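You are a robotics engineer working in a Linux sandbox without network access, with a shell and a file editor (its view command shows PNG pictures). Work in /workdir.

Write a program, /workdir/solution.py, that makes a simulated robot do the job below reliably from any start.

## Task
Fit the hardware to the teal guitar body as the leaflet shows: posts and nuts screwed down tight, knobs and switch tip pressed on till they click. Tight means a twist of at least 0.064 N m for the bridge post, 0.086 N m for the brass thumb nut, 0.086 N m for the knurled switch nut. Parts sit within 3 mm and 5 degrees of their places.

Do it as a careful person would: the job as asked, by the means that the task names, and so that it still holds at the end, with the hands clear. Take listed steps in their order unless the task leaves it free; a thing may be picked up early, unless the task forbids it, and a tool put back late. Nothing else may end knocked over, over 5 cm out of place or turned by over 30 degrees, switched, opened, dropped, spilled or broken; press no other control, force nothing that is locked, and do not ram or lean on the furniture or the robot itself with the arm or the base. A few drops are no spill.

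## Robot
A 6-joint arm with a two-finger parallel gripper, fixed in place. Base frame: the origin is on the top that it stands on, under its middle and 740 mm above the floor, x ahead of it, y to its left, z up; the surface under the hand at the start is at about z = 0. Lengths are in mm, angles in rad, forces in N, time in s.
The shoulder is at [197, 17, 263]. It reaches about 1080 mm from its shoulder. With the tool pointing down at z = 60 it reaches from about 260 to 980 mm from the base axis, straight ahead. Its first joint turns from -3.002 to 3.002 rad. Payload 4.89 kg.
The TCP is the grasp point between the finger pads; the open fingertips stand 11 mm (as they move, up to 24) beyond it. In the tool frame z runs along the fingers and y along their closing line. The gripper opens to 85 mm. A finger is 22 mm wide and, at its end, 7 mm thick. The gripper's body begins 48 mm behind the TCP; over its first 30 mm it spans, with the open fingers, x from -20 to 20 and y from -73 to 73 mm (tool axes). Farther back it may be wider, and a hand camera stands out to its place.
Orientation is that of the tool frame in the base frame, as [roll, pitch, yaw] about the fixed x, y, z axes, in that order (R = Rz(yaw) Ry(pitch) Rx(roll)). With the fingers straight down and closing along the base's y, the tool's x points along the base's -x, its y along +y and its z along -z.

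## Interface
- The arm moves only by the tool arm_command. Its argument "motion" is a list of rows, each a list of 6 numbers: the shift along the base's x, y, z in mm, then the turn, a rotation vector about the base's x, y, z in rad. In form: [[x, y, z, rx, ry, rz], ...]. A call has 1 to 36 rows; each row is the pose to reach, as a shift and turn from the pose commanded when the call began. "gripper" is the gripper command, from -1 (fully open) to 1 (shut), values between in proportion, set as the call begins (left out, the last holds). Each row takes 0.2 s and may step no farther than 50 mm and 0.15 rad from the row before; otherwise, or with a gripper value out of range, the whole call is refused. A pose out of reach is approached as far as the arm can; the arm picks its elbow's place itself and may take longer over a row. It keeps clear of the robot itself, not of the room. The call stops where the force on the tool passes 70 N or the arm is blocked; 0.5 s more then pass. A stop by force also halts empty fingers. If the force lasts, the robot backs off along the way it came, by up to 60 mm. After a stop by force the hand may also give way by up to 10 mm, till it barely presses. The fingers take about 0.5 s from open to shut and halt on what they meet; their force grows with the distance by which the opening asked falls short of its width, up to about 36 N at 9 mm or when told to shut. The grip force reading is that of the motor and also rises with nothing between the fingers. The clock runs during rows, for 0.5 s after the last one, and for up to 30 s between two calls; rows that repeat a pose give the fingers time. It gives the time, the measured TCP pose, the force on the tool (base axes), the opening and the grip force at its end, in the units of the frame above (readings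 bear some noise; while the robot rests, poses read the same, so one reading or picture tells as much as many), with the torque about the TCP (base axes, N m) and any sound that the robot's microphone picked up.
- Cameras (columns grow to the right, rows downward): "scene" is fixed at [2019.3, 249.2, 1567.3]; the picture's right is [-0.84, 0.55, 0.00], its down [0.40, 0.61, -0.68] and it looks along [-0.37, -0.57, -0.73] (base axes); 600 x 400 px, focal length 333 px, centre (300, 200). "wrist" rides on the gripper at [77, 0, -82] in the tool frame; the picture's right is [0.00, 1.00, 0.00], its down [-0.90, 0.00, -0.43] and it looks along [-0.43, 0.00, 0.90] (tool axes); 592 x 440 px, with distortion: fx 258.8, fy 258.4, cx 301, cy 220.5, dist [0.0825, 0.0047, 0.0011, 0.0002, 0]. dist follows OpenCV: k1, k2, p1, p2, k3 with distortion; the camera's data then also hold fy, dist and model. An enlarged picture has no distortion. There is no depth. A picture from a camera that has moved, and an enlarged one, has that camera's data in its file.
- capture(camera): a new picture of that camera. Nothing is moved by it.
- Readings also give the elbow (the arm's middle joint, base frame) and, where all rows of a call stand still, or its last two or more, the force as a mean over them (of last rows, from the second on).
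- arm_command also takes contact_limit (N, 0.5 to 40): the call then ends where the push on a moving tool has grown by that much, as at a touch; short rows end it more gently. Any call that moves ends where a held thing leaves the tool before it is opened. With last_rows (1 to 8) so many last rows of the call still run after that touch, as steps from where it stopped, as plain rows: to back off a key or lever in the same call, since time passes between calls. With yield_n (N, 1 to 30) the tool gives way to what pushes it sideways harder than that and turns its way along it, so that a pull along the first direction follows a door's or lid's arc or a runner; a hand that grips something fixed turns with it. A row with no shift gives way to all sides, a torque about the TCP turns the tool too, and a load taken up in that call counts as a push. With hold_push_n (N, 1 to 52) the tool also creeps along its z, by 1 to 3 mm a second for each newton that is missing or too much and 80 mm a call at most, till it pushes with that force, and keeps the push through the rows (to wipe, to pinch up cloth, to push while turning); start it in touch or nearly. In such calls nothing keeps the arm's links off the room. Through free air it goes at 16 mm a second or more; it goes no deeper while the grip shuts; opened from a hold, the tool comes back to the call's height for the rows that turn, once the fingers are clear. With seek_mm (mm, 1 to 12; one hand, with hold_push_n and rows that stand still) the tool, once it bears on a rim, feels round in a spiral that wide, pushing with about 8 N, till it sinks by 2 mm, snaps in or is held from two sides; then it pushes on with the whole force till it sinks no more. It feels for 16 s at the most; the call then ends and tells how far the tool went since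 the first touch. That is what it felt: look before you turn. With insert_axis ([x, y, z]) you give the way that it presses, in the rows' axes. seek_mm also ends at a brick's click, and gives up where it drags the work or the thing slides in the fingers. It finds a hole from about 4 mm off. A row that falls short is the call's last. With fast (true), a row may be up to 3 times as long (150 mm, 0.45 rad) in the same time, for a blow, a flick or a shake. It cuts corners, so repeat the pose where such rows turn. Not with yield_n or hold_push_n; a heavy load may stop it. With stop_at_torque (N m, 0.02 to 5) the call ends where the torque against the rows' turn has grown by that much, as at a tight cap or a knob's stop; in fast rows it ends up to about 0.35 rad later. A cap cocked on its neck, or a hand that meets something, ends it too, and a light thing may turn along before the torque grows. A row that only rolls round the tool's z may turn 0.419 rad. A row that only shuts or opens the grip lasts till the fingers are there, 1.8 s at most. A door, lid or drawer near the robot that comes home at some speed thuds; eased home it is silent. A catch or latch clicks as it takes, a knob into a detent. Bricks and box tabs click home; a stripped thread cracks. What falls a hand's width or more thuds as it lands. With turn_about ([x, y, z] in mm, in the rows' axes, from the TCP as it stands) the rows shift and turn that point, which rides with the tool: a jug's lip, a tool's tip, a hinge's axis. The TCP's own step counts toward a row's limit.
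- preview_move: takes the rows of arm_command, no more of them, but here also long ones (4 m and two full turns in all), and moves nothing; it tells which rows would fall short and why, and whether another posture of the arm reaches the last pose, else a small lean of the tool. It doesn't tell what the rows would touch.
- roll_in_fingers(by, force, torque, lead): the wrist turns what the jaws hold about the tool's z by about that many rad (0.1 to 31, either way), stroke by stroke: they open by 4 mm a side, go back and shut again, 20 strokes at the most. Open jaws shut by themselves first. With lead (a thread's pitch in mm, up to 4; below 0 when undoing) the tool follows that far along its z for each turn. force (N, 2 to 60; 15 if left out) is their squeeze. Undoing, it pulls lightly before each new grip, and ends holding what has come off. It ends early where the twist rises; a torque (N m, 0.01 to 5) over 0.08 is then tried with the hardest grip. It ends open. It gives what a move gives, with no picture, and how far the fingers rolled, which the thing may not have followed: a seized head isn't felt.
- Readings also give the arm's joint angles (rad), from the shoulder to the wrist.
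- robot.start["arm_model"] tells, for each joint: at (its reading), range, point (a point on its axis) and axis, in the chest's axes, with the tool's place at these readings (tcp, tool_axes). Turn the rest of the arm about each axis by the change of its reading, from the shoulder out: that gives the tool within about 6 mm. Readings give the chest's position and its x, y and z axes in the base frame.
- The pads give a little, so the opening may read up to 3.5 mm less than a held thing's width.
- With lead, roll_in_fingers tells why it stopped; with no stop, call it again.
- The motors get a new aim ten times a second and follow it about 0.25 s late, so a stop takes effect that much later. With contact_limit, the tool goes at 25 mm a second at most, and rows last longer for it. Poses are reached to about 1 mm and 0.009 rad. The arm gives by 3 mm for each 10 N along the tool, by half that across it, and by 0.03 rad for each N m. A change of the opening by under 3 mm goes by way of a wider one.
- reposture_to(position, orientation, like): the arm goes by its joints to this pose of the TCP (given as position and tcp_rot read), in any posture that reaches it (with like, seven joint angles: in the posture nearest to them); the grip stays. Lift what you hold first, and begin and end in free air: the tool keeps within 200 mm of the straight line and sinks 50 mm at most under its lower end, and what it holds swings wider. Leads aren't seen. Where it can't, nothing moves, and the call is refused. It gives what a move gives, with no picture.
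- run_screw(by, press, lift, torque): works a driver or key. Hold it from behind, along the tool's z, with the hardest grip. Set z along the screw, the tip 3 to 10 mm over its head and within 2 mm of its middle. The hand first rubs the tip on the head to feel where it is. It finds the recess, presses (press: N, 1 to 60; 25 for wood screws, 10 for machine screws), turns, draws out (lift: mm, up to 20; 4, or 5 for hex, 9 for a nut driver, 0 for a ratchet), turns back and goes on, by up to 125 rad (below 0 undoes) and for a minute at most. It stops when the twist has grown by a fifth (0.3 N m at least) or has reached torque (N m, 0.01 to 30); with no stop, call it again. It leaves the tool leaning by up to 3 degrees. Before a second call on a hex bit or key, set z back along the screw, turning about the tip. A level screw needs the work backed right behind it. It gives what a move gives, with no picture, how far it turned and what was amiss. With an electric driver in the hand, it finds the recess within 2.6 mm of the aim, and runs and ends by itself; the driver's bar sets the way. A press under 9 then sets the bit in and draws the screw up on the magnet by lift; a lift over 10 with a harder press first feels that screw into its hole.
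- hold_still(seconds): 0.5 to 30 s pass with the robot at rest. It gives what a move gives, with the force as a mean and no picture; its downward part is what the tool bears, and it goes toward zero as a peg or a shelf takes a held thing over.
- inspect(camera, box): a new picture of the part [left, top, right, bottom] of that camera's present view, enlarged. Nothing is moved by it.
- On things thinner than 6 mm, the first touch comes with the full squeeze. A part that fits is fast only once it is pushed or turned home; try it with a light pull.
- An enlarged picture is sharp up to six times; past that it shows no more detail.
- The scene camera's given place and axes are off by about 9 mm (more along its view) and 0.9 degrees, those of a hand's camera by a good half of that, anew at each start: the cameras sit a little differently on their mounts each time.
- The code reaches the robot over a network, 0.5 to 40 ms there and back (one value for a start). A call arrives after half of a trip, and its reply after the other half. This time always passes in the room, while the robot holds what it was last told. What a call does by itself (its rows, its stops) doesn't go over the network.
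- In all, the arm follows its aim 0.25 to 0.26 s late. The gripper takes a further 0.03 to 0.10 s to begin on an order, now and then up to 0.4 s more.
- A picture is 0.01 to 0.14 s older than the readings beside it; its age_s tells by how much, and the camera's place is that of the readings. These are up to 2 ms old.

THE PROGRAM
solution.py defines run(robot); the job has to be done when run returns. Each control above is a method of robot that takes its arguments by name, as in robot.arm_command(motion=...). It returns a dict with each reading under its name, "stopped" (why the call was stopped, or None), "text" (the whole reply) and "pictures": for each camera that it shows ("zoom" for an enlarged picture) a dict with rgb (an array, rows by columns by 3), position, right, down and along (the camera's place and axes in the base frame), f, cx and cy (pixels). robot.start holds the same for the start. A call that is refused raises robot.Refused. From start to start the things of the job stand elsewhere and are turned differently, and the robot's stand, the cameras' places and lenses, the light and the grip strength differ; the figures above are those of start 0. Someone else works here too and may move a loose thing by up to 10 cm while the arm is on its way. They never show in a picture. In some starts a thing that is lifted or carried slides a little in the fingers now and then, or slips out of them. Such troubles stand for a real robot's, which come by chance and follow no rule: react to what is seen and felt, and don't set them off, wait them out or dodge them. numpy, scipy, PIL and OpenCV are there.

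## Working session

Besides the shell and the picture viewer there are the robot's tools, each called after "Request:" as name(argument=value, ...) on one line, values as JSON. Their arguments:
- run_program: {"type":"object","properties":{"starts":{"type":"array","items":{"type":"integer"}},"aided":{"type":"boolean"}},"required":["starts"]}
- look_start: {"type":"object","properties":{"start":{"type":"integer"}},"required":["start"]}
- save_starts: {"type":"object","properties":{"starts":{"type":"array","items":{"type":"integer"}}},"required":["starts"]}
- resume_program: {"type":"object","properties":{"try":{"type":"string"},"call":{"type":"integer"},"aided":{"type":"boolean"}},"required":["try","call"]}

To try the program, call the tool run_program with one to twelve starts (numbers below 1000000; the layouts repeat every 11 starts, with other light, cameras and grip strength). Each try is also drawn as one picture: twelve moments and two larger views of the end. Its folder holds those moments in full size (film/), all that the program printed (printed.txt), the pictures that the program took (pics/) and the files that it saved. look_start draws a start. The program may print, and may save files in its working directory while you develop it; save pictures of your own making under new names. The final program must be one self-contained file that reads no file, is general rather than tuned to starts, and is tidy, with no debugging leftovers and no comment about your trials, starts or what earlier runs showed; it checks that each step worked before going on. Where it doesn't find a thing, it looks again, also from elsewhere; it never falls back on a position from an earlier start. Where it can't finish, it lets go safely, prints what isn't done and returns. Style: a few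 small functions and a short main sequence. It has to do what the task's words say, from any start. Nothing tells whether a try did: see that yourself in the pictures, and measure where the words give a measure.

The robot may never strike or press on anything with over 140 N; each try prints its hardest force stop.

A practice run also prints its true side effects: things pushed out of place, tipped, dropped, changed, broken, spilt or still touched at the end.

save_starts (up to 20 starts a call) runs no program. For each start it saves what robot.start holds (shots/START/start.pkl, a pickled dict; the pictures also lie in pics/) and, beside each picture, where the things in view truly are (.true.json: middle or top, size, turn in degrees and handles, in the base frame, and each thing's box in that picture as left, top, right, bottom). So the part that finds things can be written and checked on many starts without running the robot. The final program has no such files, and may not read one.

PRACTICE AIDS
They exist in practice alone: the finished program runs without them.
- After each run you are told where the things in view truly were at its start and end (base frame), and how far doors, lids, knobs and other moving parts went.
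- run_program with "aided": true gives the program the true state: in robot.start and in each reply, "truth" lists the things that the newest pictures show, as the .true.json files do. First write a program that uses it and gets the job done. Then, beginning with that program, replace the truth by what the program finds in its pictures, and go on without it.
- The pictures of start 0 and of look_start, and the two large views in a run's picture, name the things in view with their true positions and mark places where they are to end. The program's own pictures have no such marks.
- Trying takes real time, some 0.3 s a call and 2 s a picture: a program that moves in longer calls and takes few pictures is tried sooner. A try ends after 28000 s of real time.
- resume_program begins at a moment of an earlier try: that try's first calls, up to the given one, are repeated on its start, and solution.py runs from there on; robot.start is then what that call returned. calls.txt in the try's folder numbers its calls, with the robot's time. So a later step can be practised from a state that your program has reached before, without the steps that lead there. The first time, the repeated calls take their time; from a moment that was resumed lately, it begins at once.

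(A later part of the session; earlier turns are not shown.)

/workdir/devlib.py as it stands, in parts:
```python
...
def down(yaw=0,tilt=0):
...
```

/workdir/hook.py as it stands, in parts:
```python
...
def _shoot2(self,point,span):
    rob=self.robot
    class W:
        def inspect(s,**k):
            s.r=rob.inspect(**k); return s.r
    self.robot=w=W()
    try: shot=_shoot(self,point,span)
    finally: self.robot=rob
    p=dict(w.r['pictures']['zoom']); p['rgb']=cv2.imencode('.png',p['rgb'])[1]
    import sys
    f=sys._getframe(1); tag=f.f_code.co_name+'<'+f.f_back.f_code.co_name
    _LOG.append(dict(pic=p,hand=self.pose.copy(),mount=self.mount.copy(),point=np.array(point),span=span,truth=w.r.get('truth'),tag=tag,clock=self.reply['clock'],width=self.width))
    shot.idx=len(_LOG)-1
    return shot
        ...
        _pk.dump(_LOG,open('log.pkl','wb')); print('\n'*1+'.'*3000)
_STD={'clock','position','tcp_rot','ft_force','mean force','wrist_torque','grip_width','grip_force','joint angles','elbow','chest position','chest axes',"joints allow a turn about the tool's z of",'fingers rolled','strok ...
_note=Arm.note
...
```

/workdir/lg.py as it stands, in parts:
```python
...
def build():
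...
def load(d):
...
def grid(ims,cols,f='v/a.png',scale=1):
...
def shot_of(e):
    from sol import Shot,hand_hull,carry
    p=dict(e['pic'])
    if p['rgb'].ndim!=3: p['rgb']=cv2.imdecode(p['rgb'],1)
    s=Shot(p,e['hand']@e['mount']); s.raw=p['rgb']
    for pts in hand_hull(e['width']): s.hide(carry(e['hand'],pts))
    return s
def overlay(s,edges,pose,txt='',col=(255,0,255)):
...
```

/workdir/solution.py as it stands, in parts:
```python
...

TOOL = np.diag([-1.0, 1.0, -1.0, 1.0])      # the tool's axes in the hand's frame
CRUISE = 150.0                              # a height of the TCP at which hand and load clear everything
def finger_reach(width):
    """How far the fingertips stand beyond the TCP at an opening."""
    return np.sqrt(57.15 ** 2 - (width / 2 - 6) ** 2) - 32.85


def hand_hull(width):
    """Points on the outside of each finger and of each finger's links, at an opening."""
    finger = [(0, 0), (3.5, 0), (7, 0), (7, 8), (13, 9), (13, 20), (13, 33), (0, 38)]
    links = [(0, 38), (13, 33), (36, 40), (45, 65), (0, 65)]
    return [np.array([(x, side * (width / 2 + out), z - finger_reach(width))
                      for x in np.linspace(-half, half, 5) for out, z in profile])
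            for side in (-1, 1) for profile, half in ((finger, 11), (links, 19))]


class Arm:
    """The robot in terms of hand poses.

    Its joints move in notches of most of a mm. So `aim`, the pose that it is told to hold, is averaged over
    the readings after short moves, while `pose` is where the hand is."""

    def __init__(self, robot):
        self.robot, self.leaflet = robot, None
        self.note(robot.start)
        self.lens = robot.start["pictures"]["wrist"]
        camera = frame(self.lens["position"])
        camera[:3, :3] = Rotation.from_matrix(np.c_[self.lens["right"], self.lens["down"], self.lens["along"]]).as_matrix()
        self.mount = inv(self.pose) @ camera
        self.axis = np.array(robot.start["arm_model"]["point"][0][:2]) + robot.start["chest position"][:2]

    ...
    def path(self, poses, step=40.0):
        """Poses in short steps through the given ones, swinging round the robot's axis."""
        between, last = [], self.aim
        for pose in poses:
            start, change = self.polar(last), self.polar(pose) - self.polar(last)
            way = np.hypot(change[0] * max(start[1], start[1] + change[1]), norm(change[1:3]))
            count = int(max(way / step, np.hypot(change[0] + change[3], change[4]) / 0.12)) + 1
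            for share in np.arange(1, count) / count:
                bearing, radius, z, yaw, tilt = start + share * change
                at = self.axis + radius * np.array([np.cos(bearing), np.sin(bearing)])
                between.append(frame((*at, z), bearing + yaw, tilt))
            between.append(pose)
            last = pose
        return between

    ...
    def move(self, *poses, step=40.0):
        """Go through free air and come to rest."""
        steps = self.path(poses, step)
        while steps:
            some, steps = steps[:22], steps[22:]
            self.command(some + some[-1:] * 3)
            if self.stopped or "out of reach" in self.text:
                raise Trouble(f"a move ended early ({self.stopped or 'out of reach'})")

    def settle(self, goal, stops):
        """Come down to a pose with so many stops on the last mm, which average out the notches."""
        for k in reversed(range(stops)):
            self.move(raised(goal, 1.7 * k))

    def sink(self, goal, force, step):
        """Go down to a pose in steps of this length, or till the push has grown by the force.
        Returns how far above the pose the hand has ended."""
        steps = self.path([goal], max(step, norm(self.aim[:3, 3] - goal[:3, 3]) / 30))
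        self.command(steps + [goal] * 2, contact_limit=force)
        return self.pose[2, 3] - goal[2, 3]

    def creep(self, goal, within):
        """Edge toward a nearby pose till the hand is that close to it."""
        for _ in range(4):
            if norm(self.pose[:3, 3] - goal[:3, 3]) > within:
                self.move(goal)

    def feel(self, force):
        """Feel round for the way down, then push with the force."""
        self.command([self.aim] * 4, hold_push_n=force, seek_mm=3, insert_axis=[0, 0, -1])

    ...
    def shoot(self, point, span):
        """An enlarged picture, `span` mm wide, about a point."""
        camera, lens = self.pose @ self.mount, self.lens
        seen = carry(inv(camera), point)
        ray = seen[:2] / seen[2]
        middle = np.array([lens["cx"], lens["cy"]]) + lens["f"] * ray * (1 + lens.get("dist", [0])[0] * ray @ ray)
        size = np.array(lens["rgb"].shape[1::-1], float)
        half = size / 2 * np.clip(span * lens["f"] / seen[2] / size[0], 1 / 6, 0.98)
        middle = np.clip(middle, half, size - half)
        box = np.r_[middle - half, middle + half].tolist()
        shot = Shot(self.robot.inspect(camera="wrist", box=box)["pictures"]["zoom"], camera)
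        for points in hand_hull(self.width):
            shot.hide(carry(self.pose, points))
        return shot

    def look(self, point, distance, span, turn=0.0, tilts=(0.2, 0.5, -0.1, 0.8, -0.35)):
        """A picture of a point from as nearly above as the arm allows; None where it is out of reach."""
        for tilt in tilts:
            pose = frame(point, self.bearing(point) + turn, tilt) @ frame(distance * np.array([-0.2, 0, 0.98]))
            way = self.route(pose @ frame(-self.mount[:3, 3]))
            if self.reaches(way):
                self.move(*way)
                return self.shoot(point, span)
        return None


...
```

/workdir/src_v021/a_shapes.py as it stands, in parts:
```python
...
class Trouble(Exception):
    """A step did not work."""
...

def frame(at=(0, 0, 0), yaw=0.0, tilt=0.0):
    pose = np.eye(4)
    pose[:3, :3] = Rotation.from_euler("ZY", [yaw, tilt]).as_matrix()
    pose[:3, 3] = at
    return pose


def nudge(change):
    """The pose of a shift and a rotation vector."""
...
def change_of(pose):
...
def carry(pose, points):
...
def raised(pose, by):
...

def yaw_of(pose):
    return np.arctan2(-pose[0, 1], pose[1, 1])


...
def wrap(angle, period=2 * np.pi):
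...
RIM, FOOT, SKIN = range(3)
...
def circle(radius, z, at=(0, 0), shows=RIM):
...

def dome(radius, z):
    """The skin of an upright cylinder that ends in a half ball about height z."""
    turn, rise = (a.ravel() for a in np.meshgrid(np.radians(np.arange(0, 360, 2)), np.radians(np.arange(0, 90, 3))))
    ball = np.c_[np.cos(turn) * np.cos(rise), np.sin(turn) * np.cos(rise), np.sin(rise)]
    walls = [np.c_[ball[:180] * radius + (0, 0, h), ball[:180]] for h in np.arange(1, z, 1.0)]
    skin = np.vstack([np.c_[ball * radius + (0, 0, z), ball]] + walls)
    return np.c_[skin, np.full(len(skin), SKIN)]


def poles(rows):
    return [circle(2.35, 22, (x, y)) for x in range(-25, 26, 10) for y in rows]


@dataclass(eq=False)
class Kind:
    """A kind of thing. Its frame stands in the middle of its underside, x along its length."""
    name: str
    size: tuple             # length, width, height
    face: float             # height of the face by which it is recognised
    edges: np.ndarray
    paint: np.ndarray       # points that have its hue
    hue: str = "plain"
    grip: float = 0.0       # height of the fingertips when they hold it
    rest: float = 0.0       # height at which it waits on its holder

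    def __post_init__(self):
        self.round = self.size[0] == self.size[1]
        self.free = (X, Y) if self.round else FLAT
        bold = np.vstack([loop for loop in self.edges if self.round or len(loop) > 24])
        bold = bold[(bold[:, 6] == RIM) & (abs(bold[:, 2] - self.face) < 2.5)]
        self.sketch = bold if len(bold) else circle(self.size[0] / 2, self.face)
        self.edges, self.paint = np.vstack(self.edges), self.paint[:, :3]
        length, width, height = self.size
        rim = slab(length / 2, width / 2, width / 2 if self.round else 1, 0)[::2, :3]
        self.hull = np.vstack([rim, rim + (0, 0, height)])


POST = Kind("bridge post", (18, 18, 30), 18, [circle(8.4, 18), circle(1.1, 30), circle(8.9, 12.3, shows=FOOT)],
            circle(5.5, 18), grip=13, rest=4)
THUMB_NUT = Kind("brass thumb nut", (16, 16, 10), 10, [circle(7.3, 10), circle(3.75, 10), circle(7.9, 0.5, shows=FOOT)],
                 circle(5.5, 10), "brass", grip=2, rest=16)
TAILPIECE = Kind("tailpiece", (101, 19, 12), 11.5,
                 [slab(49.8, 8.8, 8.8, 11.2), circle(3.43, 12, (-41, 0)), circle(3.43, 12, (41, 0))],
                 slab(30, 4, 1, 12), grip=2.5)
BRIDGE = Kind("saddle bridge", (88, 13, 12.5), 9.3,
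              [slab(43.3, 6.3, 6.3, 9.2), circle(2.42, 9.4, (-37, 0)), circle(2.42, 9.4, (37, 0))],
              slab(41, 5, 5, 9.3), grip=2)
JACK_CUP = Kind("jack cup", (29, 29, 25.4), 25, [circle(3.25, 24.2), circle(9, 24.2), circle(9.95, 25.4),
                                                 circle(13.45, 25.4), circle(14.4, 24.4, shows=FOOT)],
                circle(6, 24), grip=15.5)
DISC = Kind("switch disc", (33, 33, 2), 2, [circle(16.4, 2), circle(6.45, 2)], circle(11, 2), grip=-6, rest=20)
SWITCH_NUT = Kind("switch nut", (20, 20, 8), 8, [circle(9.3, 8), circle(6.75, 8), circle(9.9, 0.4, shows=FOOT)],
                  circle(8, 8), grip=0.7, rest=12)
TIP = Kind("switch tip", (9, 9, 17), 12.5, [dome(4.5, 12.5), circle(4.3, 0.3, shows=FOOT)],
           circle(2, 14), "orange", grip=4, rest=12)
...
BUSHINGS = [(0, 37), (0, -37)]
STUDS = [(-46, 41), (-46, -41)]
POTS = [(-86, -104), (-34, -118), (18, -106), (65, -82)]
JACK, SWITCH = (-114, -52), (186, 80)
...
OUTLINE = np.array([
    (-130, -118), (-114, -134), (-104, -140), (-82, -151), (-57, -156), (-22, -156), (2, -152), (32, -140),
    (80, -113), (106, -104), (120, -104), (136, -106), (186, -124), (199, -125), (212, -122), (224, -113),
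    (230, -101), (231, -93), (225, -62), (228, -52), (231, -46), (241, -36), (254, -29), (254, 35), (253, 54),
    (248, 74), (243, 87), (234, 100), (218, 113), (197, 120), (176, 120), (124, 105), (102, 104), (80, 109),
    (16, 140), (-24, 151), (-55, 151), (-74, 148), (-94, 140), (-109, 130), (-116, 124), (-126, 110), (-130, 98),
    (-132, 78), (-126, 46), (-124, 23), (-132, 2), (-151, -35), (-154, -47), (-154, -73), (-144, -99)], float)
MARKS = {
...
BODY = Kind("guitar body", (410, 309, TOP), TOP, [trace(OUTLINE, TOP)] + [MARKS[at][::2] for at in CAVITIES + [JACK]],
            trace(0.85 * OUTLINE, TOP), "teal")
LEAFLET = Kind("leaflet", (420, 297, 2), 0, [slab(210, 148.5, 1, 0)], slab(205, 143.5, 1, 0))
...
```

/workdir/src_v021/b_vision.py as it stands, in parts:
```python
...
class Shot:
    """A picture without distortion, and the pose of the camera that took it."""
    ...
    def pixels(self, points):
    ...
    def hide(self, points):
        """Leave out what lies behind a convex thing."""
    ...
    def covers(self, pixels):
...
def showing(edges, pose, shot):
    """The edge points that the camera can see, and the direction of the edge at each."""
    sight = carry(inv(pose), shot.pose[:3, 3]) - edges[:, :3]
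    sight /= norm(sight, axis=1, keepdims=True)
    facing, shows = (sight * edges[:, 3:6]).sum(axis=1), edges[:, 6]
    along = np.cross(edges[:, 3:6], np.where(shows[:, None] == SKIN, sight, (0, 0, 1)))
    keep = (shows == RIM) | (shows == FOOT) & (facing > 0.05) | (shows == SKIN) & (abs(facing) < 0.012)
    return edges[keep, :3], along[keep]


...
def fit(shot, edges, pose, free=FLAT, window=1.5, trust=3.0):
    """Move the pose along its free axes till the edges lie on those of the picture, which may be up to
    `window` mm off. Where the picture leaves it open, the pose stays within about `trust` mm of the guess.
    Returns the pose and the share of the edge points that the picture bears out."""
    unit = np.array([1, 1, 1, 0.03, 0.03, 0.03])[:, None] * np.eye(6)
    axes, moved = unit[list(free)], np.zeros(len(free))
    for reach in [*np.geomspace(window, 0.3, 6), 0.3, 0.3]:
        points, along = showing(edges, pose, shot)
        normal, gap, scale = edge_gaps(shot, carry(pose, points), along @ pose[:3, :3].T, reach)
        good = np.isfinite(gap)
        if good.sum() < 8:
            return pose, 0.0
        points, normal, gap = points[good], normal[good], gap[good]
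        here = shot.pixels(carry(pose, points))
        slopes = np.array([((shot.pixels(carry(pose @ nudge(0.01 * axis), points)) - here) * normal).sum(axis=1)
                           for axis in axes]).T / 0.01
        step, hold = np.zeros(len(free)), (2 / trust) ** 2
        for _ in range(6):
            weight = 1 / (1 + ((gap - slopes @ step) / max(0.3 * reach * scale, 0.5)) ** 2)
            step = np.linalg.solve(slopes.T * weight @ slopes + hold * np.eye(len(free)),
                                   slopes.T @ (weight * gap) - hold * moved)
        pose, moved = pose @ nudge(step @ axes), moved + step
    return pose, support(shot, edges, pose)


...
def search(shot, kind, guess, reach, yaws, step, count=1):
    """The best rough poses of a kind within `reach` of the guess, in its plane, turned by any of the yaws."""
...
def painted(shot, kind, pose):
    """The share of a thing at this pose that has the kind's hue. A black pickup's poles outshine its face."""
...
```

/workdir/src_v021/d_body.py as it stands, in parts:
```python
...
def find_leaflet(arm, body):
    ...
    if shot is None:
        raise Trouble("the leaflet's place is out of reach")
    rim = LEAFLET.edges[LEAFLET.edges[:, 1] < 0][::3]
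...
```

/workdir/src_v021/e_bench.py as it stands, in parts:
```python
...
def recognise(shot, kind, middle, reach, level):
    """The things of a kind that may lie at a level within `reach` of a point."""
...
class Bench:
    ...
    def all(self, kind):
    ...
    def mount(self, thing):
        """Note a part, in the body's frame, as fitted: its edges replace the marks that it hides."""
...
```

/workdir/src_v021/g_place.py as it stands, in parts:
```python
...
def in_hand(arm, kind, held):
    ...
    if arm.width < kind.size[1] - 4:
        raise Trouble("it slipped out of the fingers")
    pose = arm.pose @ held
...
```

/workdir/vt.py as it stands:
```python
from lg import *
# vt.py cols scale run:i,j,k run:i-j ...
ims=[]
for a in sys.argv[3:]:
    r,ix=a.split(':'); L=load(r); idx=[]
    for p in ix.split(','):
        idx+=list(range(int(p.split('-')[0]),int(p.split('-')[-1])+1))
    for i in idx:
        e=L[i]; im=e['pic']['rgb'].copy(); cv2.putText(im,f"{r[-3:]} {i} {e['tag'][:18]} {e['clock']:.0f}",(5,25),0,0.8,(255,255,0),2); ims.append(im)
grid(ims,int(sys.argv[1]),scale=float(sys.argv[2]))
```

```bash
cd /workdir && python - <<'F'
p='src/a_shapes.py'; s=open(p).read()
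def rep(a,b):
    global s
    assert s.count(a)==1,(s.count(a),a)
    s=s.replace(a,b)
rep('''def frame(at=(0, 0, 0), yaw=0.0, tilt=0.0):
    pose = np.eye(4)
    pose[:3, :3] = Rotation.from_euler("ZY", [yaw, tilt]).as_matrix()
''','''def frame(at=(0, 0, 0), yaw=0.0, tilt=0.0, roll=0.0):
    pose = np.eye(4)
    pose[:3, :3] = Rotation.from_euler("ZYX", [yaw, tilt, roll]).as_matrix()
''')
rep('''def yaw_of(pose):
''','''def level_at(pose):
    """The upright pose of the same place and heading."""
    return frame(pose[:3, 3], yaw_of(pose))


def yaw_of(pose):
''')
a=s.index('def dome(radius, z):'); b=s.index('def poles(rows):')
s=s[:a]+'''def wall(radius, bottom, top):
    """The skin of an upright cylinder."""
    turn, z = (a.ravel() for a in np.meshgrid(np.radians(np.arange(0, 360, 2)), np.arange(bottom + 0.5, top)))
    way = np.c_[np.cos(turn), np.sin(turn)]
    return np.c_[radius * way, z, way, np.zeros(len(z)), np.full(len(z), SKIN)]


def dome(radius, z):
    """The skin of a half ball that stands at height z."""
    rise, turn = (np.arange(1200) + 0.5) / 1200, np.arange(1200) * np.pi * (3 - np.sqrt(5))
    ball = np.c_[np.sqrt(1 - rise ** 2)[:, None] * np.c_[np.cos(turn), np.sin(turn)], rise]
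    return np.c_[ball * radius + (0, 0, z), ball, np.full(1200, SKIN)]


'''+s[b:]
rep('[dome(4.5, 12.5), circle(4.3, 0.3, shows=FOOT)]','[dome(4.5, 12.5), wall(4.5, 0, 12.5), circle(4.3, 0.3, shows=FOOT)]')
open(p,'w').write(s)
p='src/b_vision.py'; s=open(p).read()
rep('''    keep = (shows == RIM) | (shows == FOOT) & (facing > 0.05) | (shows == SKIN) & (abs(facing) < 0.012)
''','''    grazed = abs(facing) < np.where(edges[:, 5] == 0, np.radians(1) * norm(sight[:, :2], axis=1), 0.03)
    keep = (shows == RIM) | (shows == FOOT) & (facing > 0.05) | (shows == SKIN) & grazed
''')
open(p,'w').write(s)
F
cat > ms2.py <<'F'
from lg import *
S=build(); from sol import *
import collections
D=pickle.load(open('set021.pkl','rb'))
K={k.name:k for k in vars(S).values() if isinstance(k,Kind)}
R=collections.defaultdict(list); out=[]
for n,e in enumerate(D):
    k=K[e['kind']]
    if e['share']>0.75 and n%4 and k is not TIP: continue
    s=shot_of(e); reach=(e['span']-5-1.35*k.size[0])/2.5
    if not k.round:
        if 'take' not in e['tag']: yaw=np.pi if e['run'][-3:] in('114','118') else np.pi/2; yaw+=np.pi/2
        else: yaw=yaw_of(e['hand'])
    else: yaw=0
    g=frame(e['point']-(0,0,k.face),yaw)
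    rough,sc=search(s,k,g,reach,[0] if k.round else np.radians(np.arange(-10,11,2)),0.3 if k.round else 0.7)[0]
    f=[fit(s,k.edges,rough,k.free,w) for w in (0.7,1.5)]
    p,sh=max(f,key=lambda f:f[1])
    out.append((e['run'][-3:],e['idx'],k.name,e['n'],e['tag'],sc,f[0][1],f[1][1],(inv(g)@p)[:2,3],painted(s,k,p)))
for o in sorted(out,key=lambda o:o[5]+max(o[6:8]))[:48]: print(o[0],o[1],o[2],o[3],o[4][8:],'%.2f %.2f %.2f'%o[5:8],o[8],'%.2f'%o[9])
print(len(out),sorted(round(o[9],2) for o in out if o[5]+max(o[6:8])>1)[:12])
F
python ms2.py
```

```text
114 140 silver pickup 0 take 0.13 0.03 0.03 [-10.52 -11.77] 1.00
119 91 silver pickup 1 take 0.26 0.09 0.09 [-0.1  -2.16] 1.00
114 24 bridge post 0 take 0.38 0.18 0.16 [ 1.07 -0.12] 1.00
114 38 bridge post 0 take 0.38 0.18 0.18 [1.57 0.13] 1.00
114 31 bridge post 0 take 0.54 0.18 0.28 [ 1.36 -1.7 ] 0.44
120 77 switch nut 0 take 0.65 0.42 0.40 [1.09 1.47] 1.00
120 84 switch nut 0 take 0.65 0.47 0.30 [0.64 1.76] 1.00
115 55 brass thumb nut 2 take 0.55 0.59 0.59 [-0.11 -0.08] 1.00
110 111 switch nut 6 check 0.54 0.60 0.60 [0.28 0.59] 1.00
119 89 switch nut 6 check 0.55 0.59 0.59 [ 0.37 -0.55] 1.00
114 139 switch nut 6 check 0.55 0.61 0.58 [-1.19  1.03] 1.00
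115 53 brass thumb nut 0 take 0.64 0.43 0.52 [0.34 1.04] 1.00
116 18 bridge post 2 take 0.45 0.73 0.73 [-0.4  -0.67] 1.00
112 46 brass thumb nut 3 check 0.59 0.60 0.61 [-0.1  -0.05] 1.00
111 31 bridge post 3 take 0.65 0.56 0.56 [-0.71 -0.16] 1.00
117 81 switch nut 6 check 0.57 0.63 0.63 [0.75 0.54] 1.00
115 54 brass thumb nut 1 take 0.60 0.62 0.63 [-0.18 -0.12] 1.00
112 53 brass thumb nut 3 check 0.59 0.62 0.63 [0.67 0.33] 1.00
114 132 switch nut 2 take 0.70 0.53 0.53 [-0.02 -0.29] 1.00
112 80 switch nut 0 take 0.64 0.59 0.60 [0.32 0.54] 1.00
111 21 bridge post 3 take 0.58 0.66 0.66 [-0.28 -0.19] 1.00
118 67 switch disc 2 take 0.67 0.57 0.57 [-0.06  0.25] 1.00
120 93 silver pickup 2 take 0.52 0.73 0.73 [0.07 0.98] 1.00
110 61 brass thumb nut 3 check 0.68 0.58 0.58 [-0.1   0.07] 1.00
116 40 bridge post 3 check 0.67 0.58 0.58 [0.59 0.4 ] 0.97
114 130 switch nut 0 take 0.74 0.51 0.51 [-0.06  0.17] 1.00
119 29 bridge post 3 check 0.65 0.61 0.60 [0.4  0.01] 1.00
115 21 bridge post 3 take 0.63 0.63 0.62 [-0.31 -0.54] 1.00
116 123 silver pickup 2 take 0.62 0.64 0.63 [0.44 0.38] 1.00
114 131 switch nut 1 take 0.74 0.52 0.52 [ 0.05 -0.43] 1.00
117 29 bridge post 3 check 0.66 0.61 0.61 [ 0.14 -0.11] 0.97
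119 85 switch nut 3 take 0.55 0.71 0.72 [ 0.15 -0.64] 1.00
112 21 bridge post 3 take 0.58 0.69 0.69 [-0.01 -0.34] 0.97
114 67 brass thumb nut 3 take 0.67 0.60 0.40 [ 1.72 -0.79] 1.00
119 148 switch tip 2 take 0.47 0.79 0.81 [0.03 0.37] 1.00
116 54 brass thumb nut 3 check 0.68 0.60 0.60 [ 0.28 -0.21] 1.00
113 64 saddle bridge 3 check 0.83 0.45 0.45 [0.25 0.15] 1.00
117 77 switch nut 3 take 0.59 0.70 0.70 [-0.52 -0.68] 1.00
114 17 bridge post 0 take 0.60 0.69 0.67 [-0.07  1.39] 1.00
118 81 switch nut 6 check 0.57 0.72 0.72 [-0.24 -0.23] 1.00
111 18 bridge post 2 take 0.57 0.71 0.72 [-0.26  0.07] 1.00
116 120 switch nut 6 check 0.57 0.72 0.71 [0.74 0.89] 1.00
119 43 brass thumb nut 3 check 0.66 0.63 0.61 [-0.   0.4] 1.00
119 50 brass thumb nut 3 check 0.67 0.62 0.62 [0.62 0.43] 1.00
111 119 silver pickup 2 take 0.55 0.74 0.74 [0.16 0.3 ] 1.00
111 35 bridge post 6 check 0.67 0.63 0.63 [-0.23 -0.3 ] 1.00
118 74 switch nut 2 take 0.63 0.67 0.67 [ 0.05 -0.14] 1.00
111 17 bridge post 1 take 0.61 0.68 0.69 [-0.24 -0.03] 1.00
437 [np.float64(0.0), np.float64(0.54), np.float64(0.62), np.float64(0.67), np.float64(0.71), np.float64(0.71), np.float64(0.71), np.float64(0.75), np.float64(0.75), np.float64(0.75), np.float64(0.75), np.float64(0.75)]
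```

```bash
cd /workdir && cat > ms3.py <<'F'
from lg import *
S=build(); from sol import *
D=pickle.load(open('set021.pkl','rb'))
K={k.name:k for k in vars(S).values() if isinstance(k,Kind)}
ims=[]
for e in D:
    if (e['run'][-3:],e['idx']) in [('120',77),('115',53),('114',130),('114',67),('119',148),('114',31),('119',91),('113',64)]:
        k=K[e['kind']]; s=shot_of(e); reach=(e['span']-5-1.35*k.size[0])/2.5
        g=frame(e['point']-(0,0,k.face),0 if k.round else yaw_of(e['hand']))
        rough,sc=search(s,k,g,reach,[0] if k.round else np.radians(np.arange(-10,11,2)),0.3 if k.round else 0.7)[0]
        p,sh=max((fit(s,k.edges,rough,k.free,w) for w in (0.7,1.5)),key=lambda f:f[1])
        ims.append(overlay(s,k.edges,p,f"{e['run'][-3:]} {e['idx']} {sh:.2f}"))
grid(ims,4,scale=0.8)
F
python ms3.py
```

```text
(no output)
```

View /workdir/v/a.png

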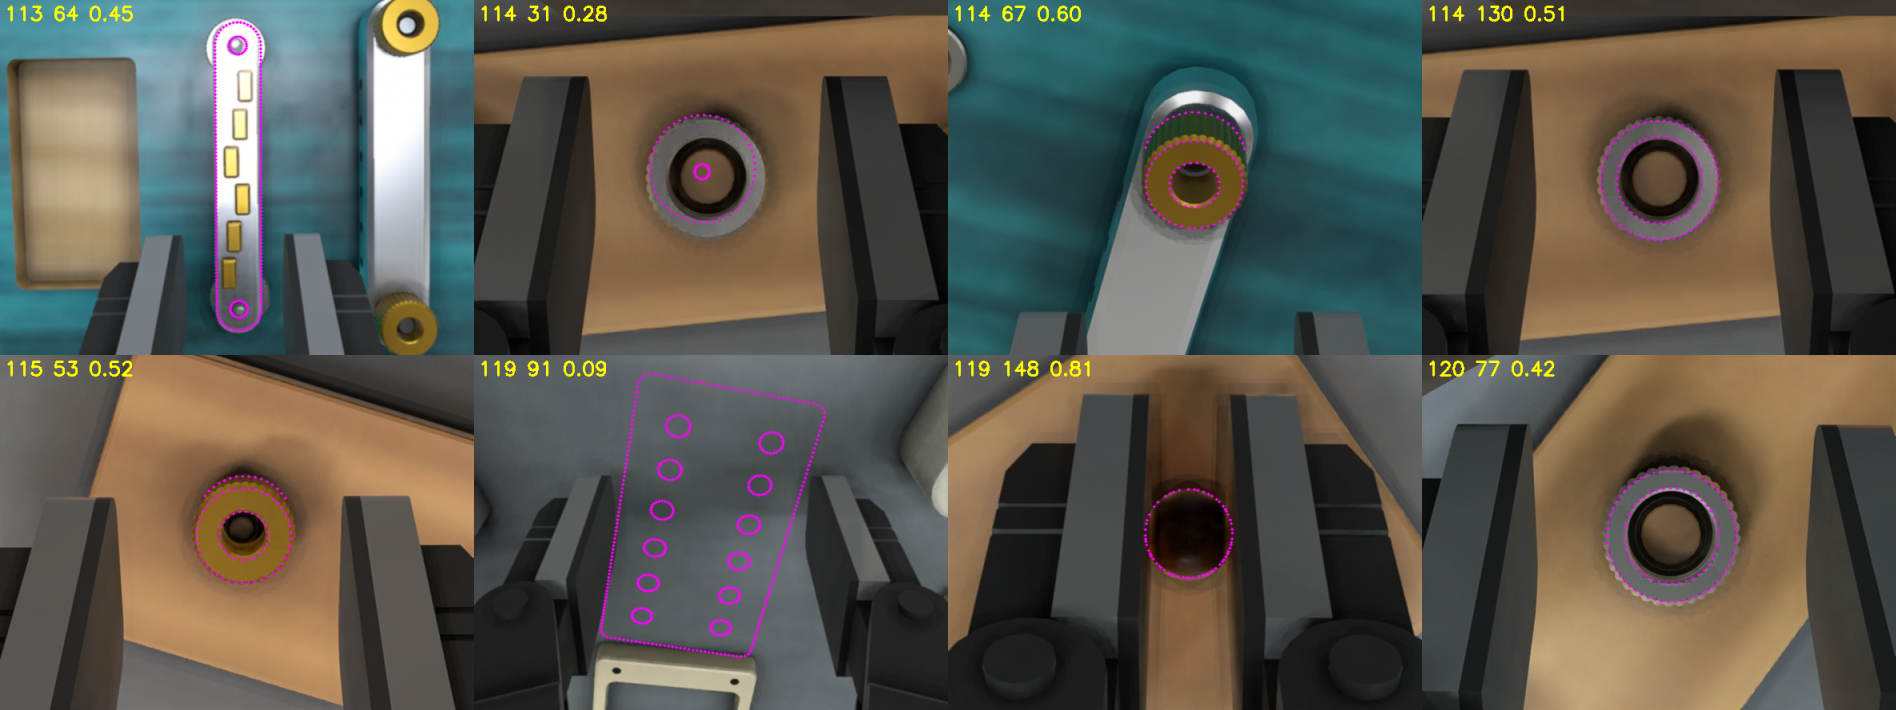

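```bash
cd /workdir && grep -h rolled runs/021_*/printed.txt | sed 's/.*\] //' | sort | uniq -c | sort -rn | head -12; grep -h ">>" runs/021_*/printed.txt | sed 's/.*>> [0-9.]* //' | cut -c1-70 | sed 's/[0-9.]\+/N/g' | sort | uniq -c | sort -rn | head; grep -h -E "sunk|pressed|snap" runs/021_start118/printed.txt | tail -24 | cut -c1-130
```

```text
     49 None
     48 the twist at the wrist rose to the torque asked for
      7 the force on the tool passed its limit at 70 N (the readings are from after the stop); the commanded pose is now the measured one
    928 stops so far: N, the hardest at N N
     48 heard: snap
     16 heard: pop
      7 stopped in row N: the held thing left the tool; the commanded pose is 
      7 stopped in row N: it sank and bears again, or is held from two sides; 
      6 the forearm leant on something, up to N N
      3 the tool went since the first touch: [-N, -N, -N]
      1 the tool went since the first touch: [N, N, N]
      1 the tool went since the first touch: [N, N, -N]
      1 the tool went since the first touch: [N, -N, -N]
   sunk [-0.05  0.39 32.07] -0.35 [-0.36  0.17  1.37] [-0.02, 0.03, -0.02] 38.1 
   sunk [ 1.36 -0.59 42.28] 0.03 [-1.13 -1.33  6.04] [-0.02, 0.06, -0.03] 46.5 
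   sunk [ 1.03  0.39 48.17] -0.05 [0.2 0.2 2.3] [-0.06, -0.02, 0.02] 26.4 stopped in row 12: the force on the tool
   sunk [-0.26  0.12 41.87] -0.07 [-1.02 -0.93  6.54] [-0.01, 0.04, -0.03] 46.1 
   sunk [ 1.16  0.02 63.35] 0.05 [-3.78  0.5   9.65] [0.04, -0.02, 0.0] 9.2 stopped in row 11: the force on the tool
   >> 1380.3 heard: snap
   pressed [ 0.64  0.14 58.23] 0.06 [-3.07 -2.36 14.11] [-0.15, 0.05, 0.0] 9.2 
   pressed [ 0.51  0.29 51.86] 0.06 [-3.38  1.72 16.17] [-0.08, 0.04, -0.05] 9.2 
   sunk [ 0.27 -0.01 46.18] 0.06 [-0.28  0.09  0.65] [-0.01, 0.02, 0.0] 23.7 
   >> 1424.0 heard: snap
   pressed [-0.03  0.19 44.88] -0.0 [-3.41 -1.37 11.55] [-0.04, 0.06, -0.05] 23.7 
   pressed [-0.53  0.29 39.38] -0.0 [-2.77 -0.44 17.69] [0.04, 0.08, -0.06] 23.2 
   sunk [ 0.03  0.19 48.17] 0.2 [-0.21 -0.44 -0.13] [0.0, 0.03, 0.01] 24.2 
   >> 1463.3 heard: snap
   pressed [-0.11 -0.16 45.08] -0.09 [-3.45 -1.82 12.49] [-0.08, 0.07, 0.02] 24.2 
   pressed [-0.61 -0.11 38.08] -0.03 [-5.34  0.1  14.42] [-0.06, -0.02, 0.01] 24.2 
   sunk [ 0.31 -0.41 46.47] -0.03 [-0.1  -0.23 -0.03] [-0.04, 0.04, -0.03] 23.5 
   >> 1501.5 heard: snap
   pressed [ 0.4   0.06 44.87] -0.03 [-2.3  -1.5  10.51] [-0.05, 0.07, -0.03] 23.5 
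   pressed [-0.25 -0.01 37.98] -0.03 [-6.    0.17 15.08] [-0.06, 0.09, 0.02] 23.5 
   sunk [ 0.03  0.52 46.47] 0.15 [-1.47 -2.58  0.65] [-0.05, 0.07, 0.0] 23.9 
   >> 1573.8 heard: snap
   pressed [ 0.03  0.36 44.17] 0.04 [-3.69 -5.62 12.38] [-0.14, 0.09, -0.03] 23.9 
   pressed [-1.18  0.13 38.38] 0.04 [-4.7  -2.67 15.93] [-0.05, 0.1, -0.05] 23.5 
```

```bash
cd /workdir && python - <<'F'
p='src/a_shapes.py'; s=open(p).read()
def rep(a,b):
    global s
    assert s.count(a)==1,(s.count(a),a)
    s=s.replace(a,b)
rep("circle(5.5, 18), grip=13, rest=4)","circle(5.5, 18), grip=13.7, rest=4)")
rep('"brass", grip=2, rest=16)','"brass", grip=4, rest=16)')
rep("circle(8, 8), grip=0.7, rest=12)","circle(8, 8), grip=3.2, rest=12)")
a=s.index('@dataclass(eq=False)\nclass Thing:')
s=s[:a]+'''@dataclass(eq=False)
class Thing:
    kind: Kind
    pose: np.ndarray
    merit: float = 0.0

    @property
    def middle(self):
        return carry(self.pose, (0, 0, self.kind.size[2] / 2))

    @property
    def top(self):
        return carry(self.pose, self.kind.hull)[:, 2].max()

    @property
    def upright(self):
        return self.pose[2, 2] > 0.8

    def beside(self, points):
        """How far each of the points is from its sides."""
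        local, (length, width, _) = carry(inv(self.pose), points)[:, :2], self.kind.size
        if self.kind is BODY:
            return np.array([max(-cv2.pointPolygonTest(OUTLINE, tuple(point), True), 0) for point in local])
        if self.kind.round:
            return np.maximum(norm(local, axis=1) - width / 2, 0)
        return norm(np.maximum(abs(local) - (length / 2, width / 2), 0), axis=1)

    def gaps(self, points):
        """How far each of the points is from it."""
        return np.hypot(self.beside(points), np.maximum(carry(inv(self.pose), points)[:, 2] - self.kind.size[2], 0))

    def overlaps(self, other):
        return any(a.beside(carry(b.pose, b.kind.paint)).min() == 0 for a, b in ((self, other), (other, self)))

    def shows_in(self, shot):
        return shot.covers(shot.pixels(carry(self.pose, self.kind.paint))).all()


def peg(at, width, top):
    return Thing(Kind("peg", (width, width, top), top, [circle(width / 2, top)], circle(width / 2, top)), frame((*at, 0)))


PEGS = [*(peg(at, 13, 44) for at in BUSHINGS), *(peg(at, 5, 64) for at in STUDS), *(peg(at, 5, 56.2) for at in POTS),
        peg(SWITCH, 12, 52), peg(SWITCH, 3, 68.7)]
'''
rep("(-144, -99)], float)","(-144, -99)], np.float32)")
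open(p,'w').write(s)

p='src/b_vision.py'; s=open(p).read()
rep('''    """Move the pose along its free axes till the edges lie on those of the picture, which may be up to
    `window` mm off.''','''    """Move the pose along its free level axes till the edges lie on those of the picture, which may be up to
    `window` mm off.''')
rep('''        here = shot.pixels(carry(pose, points))
        slopes = np.array([((shot.pixels(carry(pose @ nudge(0.01 * axis), points)) - here) * normal).sum(axis=1)
                           for axis in axes]).T / 0.01
''','''        level, here = level_at(pose), shot.pixels(carry(pose, points))
        stance = inv(level) @ pose
        slopes = np.array([((shot.pixels(carry(level @ nudge(0.01 * axis) @ stance, points)) - here) * normal).sum(axis=1)
                           for axis in axes]).T / 0.01
''')
rep("pose, moved = pose @ nudge(step @ axes), moved + step","pose, moved = level @ nudge(step @ axes) @ stance, moved + step")
open(p,'w').write(s)
F
cat > src/c_arm.py <<'F'
# ---------------------------------------------------------------- moving

TOOL = np.diag([-1.0, 1.0, -1.0, 1.0])      # the tool's axes in the hand's frame
CRUISE = 150.0                              # a height of the TCP at which the hand clears everything


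def finger_reach(width):
    """How far the fingertips stand beyond the TCP at an opening."""
    return np.sqrt(57.15 ** 2 - (width / 2 - 6) ** 2) - 32.85


def finger_hulls(width):
    """Points on the outside of each finger and of each finger's links, at an opening."""
    finger = [(0, 0), (3.5, 0), (7, 0), (7, 8), (13, 9), (13, 20), (13, 33), (0, 38)]
    links = [(0, 38), (13, 33), (36, 40), (45, 65), (0, 65)]
    return [np.array([(x, side * (width / 2 + out), z - finger_reach(width))
                      for x in np.linspace(-half, half, 5) for out, z in profile])
            for side in (-1, 1) for profile, half in ((finger, 11), (links, 19))]


def hand_hull(width):
    """Points on the outside of the fingers, the palm and the camera."""
    palm = [circle(38, z)[::16, :3] for z in (78, 100, 130)]
    return np.vstack(finger_hulls(width) + palm + [list(product((-95, -60), (-30, 0, 30), (66, 100)))])


class Arm:
    """The robot in terms of hand poses.

    Its joints move in notches of most of a mm. So `aim`, the pose that it is told to hold, is averaged over
    the readings after short moves, while `pose` is where the hand is."""

    def __init__(self, robot):
        self.robot, self.leaflet = robot, None
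        self.load, self.clicked = 0.0, False    # the width of what it holds, and whether that has clicked home
        self.note(robot.start)
        self.lens = robot.start["pictures"]["wrist"]
        camera = frame(self.lens["position"])
        camera[:3, :3] = Rotation.from_matrix(np.c_[self.lens["right"], self.lens["down"], self.lens["along"]]).as_matrix()
        self.mount = inv(self.pose) @ camera
        self.axis = np.array(robot.start["arm_model"]["point"][0][:2]) + robot.start["chest position"][:2]

    def note(self, reply):
        self.pose = frame(reply["position"])
        self.pose[:3, :3] = Rotation.from_euler("xyz", reply["tcp_rot"]).as_matrix() @ TOOL[:3, :3]
        self.aim, self.readings = self.pose, 1
        self.width, self.stopped, self.text = reply["grip_width"], reply.get("stopped"), reply["text"]
        self.push = reply.get("mean force", reply["ft_force"])[2]
        self.clicked = (self.clicked or "snap" in self.text) and "heard: pop" not in self.text
        self.reply = reply  # dev

    def command(self, poses, **options):
        short, readings = norm(poses[-1][:3, 3] - self.aim[:3, 3]) < 20, self.readings
        self.note(self.robot.arm_command(motion=self.rows(poses), **options))
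        miss = change_of(inv(poses[-1]) @ self.pose)
        if short and not self.stopped and norm(miss[:3]) < 2.5:
            self.readings = min(readings + 1, 4)
            self.aim = poses[-1] @ nudge(miss / self.readings)
        if self.width < self.load - 4:
            self.load = 0.0
            raise Trouble("it slipped out of the fingers")

    def rows(self, poses):
        """The poses as shifts and turns from the aim. A turn goes on past half a circle."""
        rows, last = [], np.zeros(3)
        for pose in poses:
            turn = Rotation.from_matrix(pose[:3, :3] @ self.aim[:3, :3].T).as_rotvec()
            if norm(turn - last) > np.pi:
                turn *= 1 - 2 * np.pi / norm(turn)
            rows.append(np.r_[pose[:3, 3] - self.aim[:3, 3], turn].tolist())
            last = turn
        return rows

    def bearing(self, point):
        return np.arctan2(point[1] - self.axis[1], point[0] - self.axis[0])

    def posture(self, pose):
        """The angle of the last joint at a pose, and points along the arm from the wrist to the shoulder."""
        centre, shoulder = carry(pose, (0, 0, 242)), np.r_[self.axis, 263]
        turn = self.bearing(centre) - np.arcsin(134 / max(norm(centre[:2] - self.axis), 134))
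        out, side, up = frame(yaw=turn)[:3, :3].T
        back = np.cross(pose[:3, 2], side)
        wrist = centre + 100 * back / norm(back)
        span = wrist - 134 * side - shoulder
        rise = np.arctan2(span[2], span @ out) + np.arccos(min((425 ** 2 - 392 ** 2 + span @ span) / (850 * norm(span)), 1))
        elbow = shoulder + 425 * (np.cos(rise) * out + np.sin(rise) * up)
        corners = np.array([centre, wrist, wrist - 140 * side, elbow, elbow + 138 * side, shoulder + 138 * side])
        return np.arctan2(-back @ pose[:3, 1], -back @ pose[:3, 0]), np.linspace(corners[:-1], corners[1:], 12).reshape(-1, 3)

    def clearance(self, pose):
        """How far the arm stays from what lies on the table, and arm and hand from the leaflet, at a pose."""
        links = self.posture(pose)[1]
        spare = [links[:, 2].min() - 130]
        if self.leaflet:
            hand = carry(pose, [(0, 0, 30), (0, 0, 90), (-60, 0, 90), (0, 0, 140), (0, 0, 190)])
            spare += [*(self.leaflet.gaps(hand) - (25, 50, 50, 50, 50)), self.leaflet.gaps(links).min() - 58]
        return min(spare)

    def polar(self, pose):
        """Bearing, radius, height, yaw from the bearing (as the last joint has to turn), tilt and roll."""
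        bearing, last_joint = self.bearing(pose[:3, 3]), self.posture(pose)[0]
        yaw, tilt, roll = Rotation.from_matrix(pose[:3, :3]).as_euler("ZYX")
        return np.array([bearing, norm(pose[:2, 3] - self.axis), pose[2, 3], wrap(yaw - bearing + last_joint) - last_joint,
                         tilt, roll])

    def path(self, poses, step=40.0):
        """Poses in short steps through the given ones, swinging round the robot's axis."""
        between, start = [], self.polar(self.aim)
        for pose in poses:
            change = self.polar(pose) - start
            way = np.hypot(change[0] * max(start[1], start[1] + change[1]), norm(change[1:3]))
            count = int(max(way / step, norm([change[0] + change[3], *change[4:]]) / 0.12)) + 1
            for share in np.arange(1, count) / count:
                bearing, radius, z, yaw, tilt, roll = start + share * change
                at = self.axis + radius * np.array([np.cos(bearing), np.sin(bearing)])
                between.append(frame((*at, z), bearing + yaw, tilt, roll))
            between.append(pose)
            start = start + change
        return between

    def outward(self, pose, by):
        return frame(by * frame(yaw=self.bearing(pose[:3, 3]))[:3, 0]) @ pose

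    def reaches(self, poses):
        steps = self.path(poses)
        if min(map(self.clearance, steps)) < min(0, self.clearance(self.aim)) - 2 or abs(self.posture(steps[-1])[0]) > 2.95:
            return False
        chosen = [steps[k] for k in np.unique(np.linspace(0, len(steps) - 1, 36).round().astype(int))]
        try:
            return "short" not in self.robot.preview_move(motion=self.rows(chosen))["text"]
        except self.robot.Refused:
            return False

    def travel(self, goal, then=None, lower=None):
        """Go to a pose over everything that lies between, straight or wide of the robot, but only if the arm could
        go on from there to the pose `then`. `lower` brings the way down. Returns whether it went."""
        height = max(CRUISE, min(self.aim[2, 3], goal[2, 3]))
        ends = [raised(pose, max(height - pose[2, 3], 0)) for pose in (self.aim, goal)]
        wide = [self.outward(pose, 330 - self.polar(pose)[1]) for pose in ends if self.polar(pose)[1] < 320]
        beyond = [] if then is None else [then, self.outward(then, -4)]
        ways = [ends] + [[ends[0], *wide, ends[1]]] * bool(wide)
        for way in [lower(way) for way in ways if lower] + [way + [goal] for way in ways]:
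            if self.reaches(way + beyond):
                self.move(*way)
                return True
        return False

    def move(self, *poses, step=40.0):
        """Go through free air and come to rest."""
        steps = self.path(poses, step)
        while steps:
            some, steps = steps[:22], steps[22:]
            self.command(some + some[-1:] * 3)
            if self.stopped or "out of reach" in self.text:
                raise Trouble(f"a move ended early ({self.stopped or 'out of reach'})")

    def settle(self, goal, stops):
        """Come down to a pose with so many stops on the last mm, which average out the notches."""
        for k in reversed(range(stops)):
            self.move(raised(goal, 1.7 * k))

    def sink(self, goal, force, step):
        """Go down to a pose in steps of this length, or till the push has grown by the force.
        Returns how far above the pose the hand has ended."""
        steps = self.path([goal], max(step, norm(self.aim[:3, 3] - goal[:3, 3]) / 30))
        self.command(steps + [goal] * 2, contact_limit=force)
        return self.pose[2, 3] - goal[2, 3]

    def creep(self, goal, within):
        """Edge toward a nearby pose till the hand is that close to it."""
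        for _ in range(4):
            if norm(self.pose[:3, 3] - goal[:3, 3]) > within and self.push < 3:
                self.move(goal)

    def feel(self, force):
        """Feel round for the way down, then push with the force."""
        self.command([self.aim] * 4, hold_push_n=force, seek_mm=3, insert_axis=[0, 0, -1])

    def lift(self, by, step=10.0):
        self.move(raised(self.aim, by), step=step)

    def grip(self, width):
        """Set the fingers to an opening. Any push is taken off first."""
        if width and self.push > 4:
            self.lift(0.25 * self.push)
        aim, readings, self.load = self.aim, self.readings, 0.0
        self.command([aim] * 4, gripper=1 - 2 * min(width, 85) / 85)
        self.aim, self.readings = aim, readings

    def shoot(self, point, span):
        """An enlarged picture, `span` mm wide, about a point."""
        camera, lens = self.pose @ self.mount, self.lens
        seen = carry(inv(camera), point)
        ray = seen[:2] / seen[2]
        middle = np.array([lens["cx"], lens["cy"]]) + lens["f"] * ray * (1 + lens.get("dist", [0])[0] * ray @ ray)
        size = np.array(lens["rgb"].shape[1::-1], float)
        half = size / 2 * np.clip(span * lens["f"] / seen[2] / size[0], 1 / 6, 0.98)
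        middle = np.clip(middle, half, size - half)
        box = np.r_[middle - half, middle + half].tolist()
        shot = Shot(self.robot.inspect(camera="wrist", box=box)["pictures"]["zoom"], camera)
        for points in finger_hulls(self.width):
            shot.hide(carry(self.pose, points))
        return shot

    def look(self, point, distance, span, turn=0.0, tilts=(0.2, 0.5, -0.1, 0.8, -0.35)):
        """A picture of a point from as nearly above as the arm allows; None where it is out of reach."""
        for tilt in tilts:
            pose = frame(point, self.bearing(point) + turn, tilt) @ frame(distance * np.array([-0.2, 0, 0.98]))
            if self.travel(pose @ frame(-self.mount[:3, 3])):
                return self.shoot(point, span)
        return None
F
sed -i 's/hand_hull/finger_hulls/g' lg.py
```

```text
(no output)
```

```bash
cd /workdir && cat > sv.py <<'F'
from lg import *
S=build(); from sol import *
import re,collections,time
from multiprocessing import Pool
K=[k for k in vars(S).values() if isinstance(k,Kind) and k not in (BODY,LEAFLET)]
def one(s):
    L=load(f'021_start{s}'); out=[]
    t=open(f'runs/021_start{s}/printed.txt').read()
    m=re.search(r'^body \[(.*?)\] (\S+)',t,re.M); body=frame(np.array(m[1].split(),float),np.radians(float(m[2])))
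    groups=[];last=-5
    for i,e in enumerate(L):
        if e['tag']=='look<scan':
            if i!=last+1: groups.append([])
            groups[-1].append(i); last=i
    for g in groups[:1]+groups[1:][-1:]:
        seen=[];truth={}
        for i in g[:4]:
            e=L[i]; sh=shot_of(e)
            for k in K: seen+=[(i,k.name,th.pose,th.merit) for th in recognise(sh,k,e['point'],220,k.rest)]
            for x in e['truth']: truth[x['name'],tuple(x['centre'])]=x
        out.append((s,g,body,seen,list(truth.values())))
    return out
if __name__=='__main__':
    cv2.setNumThreads(1)
    with Pool(2) as p: R=sum(p.map(one,range(110,121)),[])
    pickle.dump(R,open('sv021.pkl','wb'))
F
time python sv.py && cat > sv2.py <<'F'
from lg import *
S=build(); from sol import *
K={k.name:k for k in vars(S).values() if isinstance(k,Kind) and k not in (BODY,LEAFLET)}
for s,g,body,seen,truth in pickle.load(open('sv021.pkl','rb')):
    B=Thing(BODY,body); miss=[];low=[];ph=[]
    names={x['name'] for x in truth}
    tr=[x for x in truth if (x['name'] in K or x['name']=='knurled switch nut') and B.beside(np.array([x['centre']]))[0]>0]
    for x in tr:
        n=x['name'].replace('knurled ','')
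        ms=[m for i,k,p,m in seen if k==n and norm(p[:2,3]-x['centre'][:2])<5]
        if not ms: miss.append((n,carry(inv(body),x['centre'])[:2].round().tolist()))
        elif max(ms)<1.4: low.append((n,round(max(ms),2)))
    for i,k,p,m in seen:
        if not any(x['name'].replace('knurled ','')==k and norm(p[:2,3]-x['centre'][:2])<5 for x in tr) and B.beside(p[None,:3,3])[0]>0:
            near=[x['name'][-6:] for x in tr if norm(p[:2,3]-x['centre'][:2])<10]
            ph.append((k[-7:],round(m,2),*near))
    print(s,g[0],len(tr),'MISS',miss,'low',low,'PH',sorted(ph,key=lambda p:-p[1])[:4])
F
python sv2.py
```

```text
110 12 22 MISS [] low [] PH [('ol knob', 1.47, 'e post'), ('ge post', 1.45, 'l knob'), (' pickup', 1.38), (' holder', 1.35)]
110 84 17 MISS [('jack cup', [-353.0, -165.0])] low [] PH [('ol knob', 1.47, 'ch nut', 'holder'), (' pickup', 1.37), (' holder', 1.3), (' bridge', 1.27, 'bridge')]
111 12 19 MISS [] low [] PH [(' holder', 1.78), ('tch nut', 1.73, 'holder'), ('tch tip', 1.61), ('ol knob', 1.43, 'e post')]
111 140 9 MISS [] low [] PH [(' holder', 1.78), ('tch tip', 1.56), (' holder', 1.26)]
112 12 16 MISS [('wide pickup ring', [499.0, -16.0])] low [] PH [('ol knob', 1.94), ('ol knob', 1.91), ('ol knob', 1.89), ('ol knob', 1.86)]
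112 181 4 MISS [('wide pickup ring', [499.0, -16.0])] low [] PH [('ol knob', 1.93), ('ol knob', 1.91), ('ol knob', 1.91), ('ol knob', 1.85)]
113 12 21 MISS [] low [('jack cup', 1.39)] PH [(' holder', 1.67), (' pickup', 1.46), ('tch nut', 1.45, 'l knob'), ('tch nut', 1.39, 'l knob')]
113 166 7 MISS [] low [('switch tip', 1.37)] PH [('tch nut', 1.45, 'l knob'), (' holder', 1.27)]
114 12 20 MISS [('control knob', [-197.0, -9.0]), ('post holder', [-179.0, 202.0])] low [] PH [('ge post', 1.47, 'ck cup'), (' pickup', 1.38), (' holder', 1.3), (' holder', 1.25)]
114 198 7 MISS [('post holder', [-178.0, 202.0]), ('switch parts holder', [392.0, 106.0])] low [] PH [('tch nut', 1.33, 'l knob'), (' holder', 1.3), (' holder', 1.26)]
115 12 22 MISS [] low [] PH [(' pickup', 1.41, 'pickup'), (' pickup', 1.4, 'pickup'), ('ge post', 1.35, 'ck cup'), (' holder', 1.3)]
115 233 3 MISS [('control knob', [-215.0, -16.0])] low [] PH [(' holder', 1.3), (' holder', 1.3)]
116 12 16 MISS [] low [] PH [('ol knob', 1.94), ('ol knob', 1.92), ('ol knob', 1.91), (' holder', 1.84)]
116 158 3 MISS [] low [] PH [('ol knob', 1.93), ('ol knob', 1.91), ('ol knob', 1.9), (' holder', 1.86)]
117 12 19 MISS [('control knob', [-187.0, -29.0])] low [('jack cup', 1.35), ('brass thumb nut', 1.37)] PH [('ol knob', 1.95), ('ol knob', 1.95), ('ol knob', 1.91), ('ol knob', 1.88)]
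117 172 4 MISS [('control knob', [-187.0, -29.0])] low [] PH [(' holder', 1.3), (' holder', 1.3)]
118 12 18 MISS [('control knob', [-190.0, -24.0])] low [] PH [(' holder', 1.84), (' holder', 1.78), ('tch nut', 1.72), ('tch tip', 1.68)]
118 167 1 MISS [('control knob', [-190.0, -24.0])] low [] PH [(' holder', 1.86), (' holder', 1.82), (' holder', 1.3), (' holder', 1.27)]
119 12 19 MISS [] low [] PH [('ol knob', 1.93), ('ol knob', 1.92), ('ol knob', 1.92), ('ol knob', 1.9)]
119 121 10 MISS [] low [] PH [('tch nut', 1.38, 'l knob'), ('tch nut', 1.37, 'l knob'), ('tch nut', 1.36, 'l knob'), ('tch nut', 1.32, 'l knob')]
120 12 22 MISS [('switch nut', [437.0, 125.0])] low [] PH [(' pickup', 1.48, 'pickup'), (' holder', 1.41, 'e post'), ('tch nut', 1.34, 'l knob'), (' holder', 1.33, 'mb nut')]
120 160 8 MISS [] low [] PH [(' holder', 1.35), ('tch nut', 1.32, 'l knob')]
real	9m37.583s
user	16m40.779s
sys	0m25.091s
```

```bash
cd /workdir && python vt.py 4 0.8 021_start117:12-15 021_start114:12-15 021_start112:12-15
```

```text
(no output)
```

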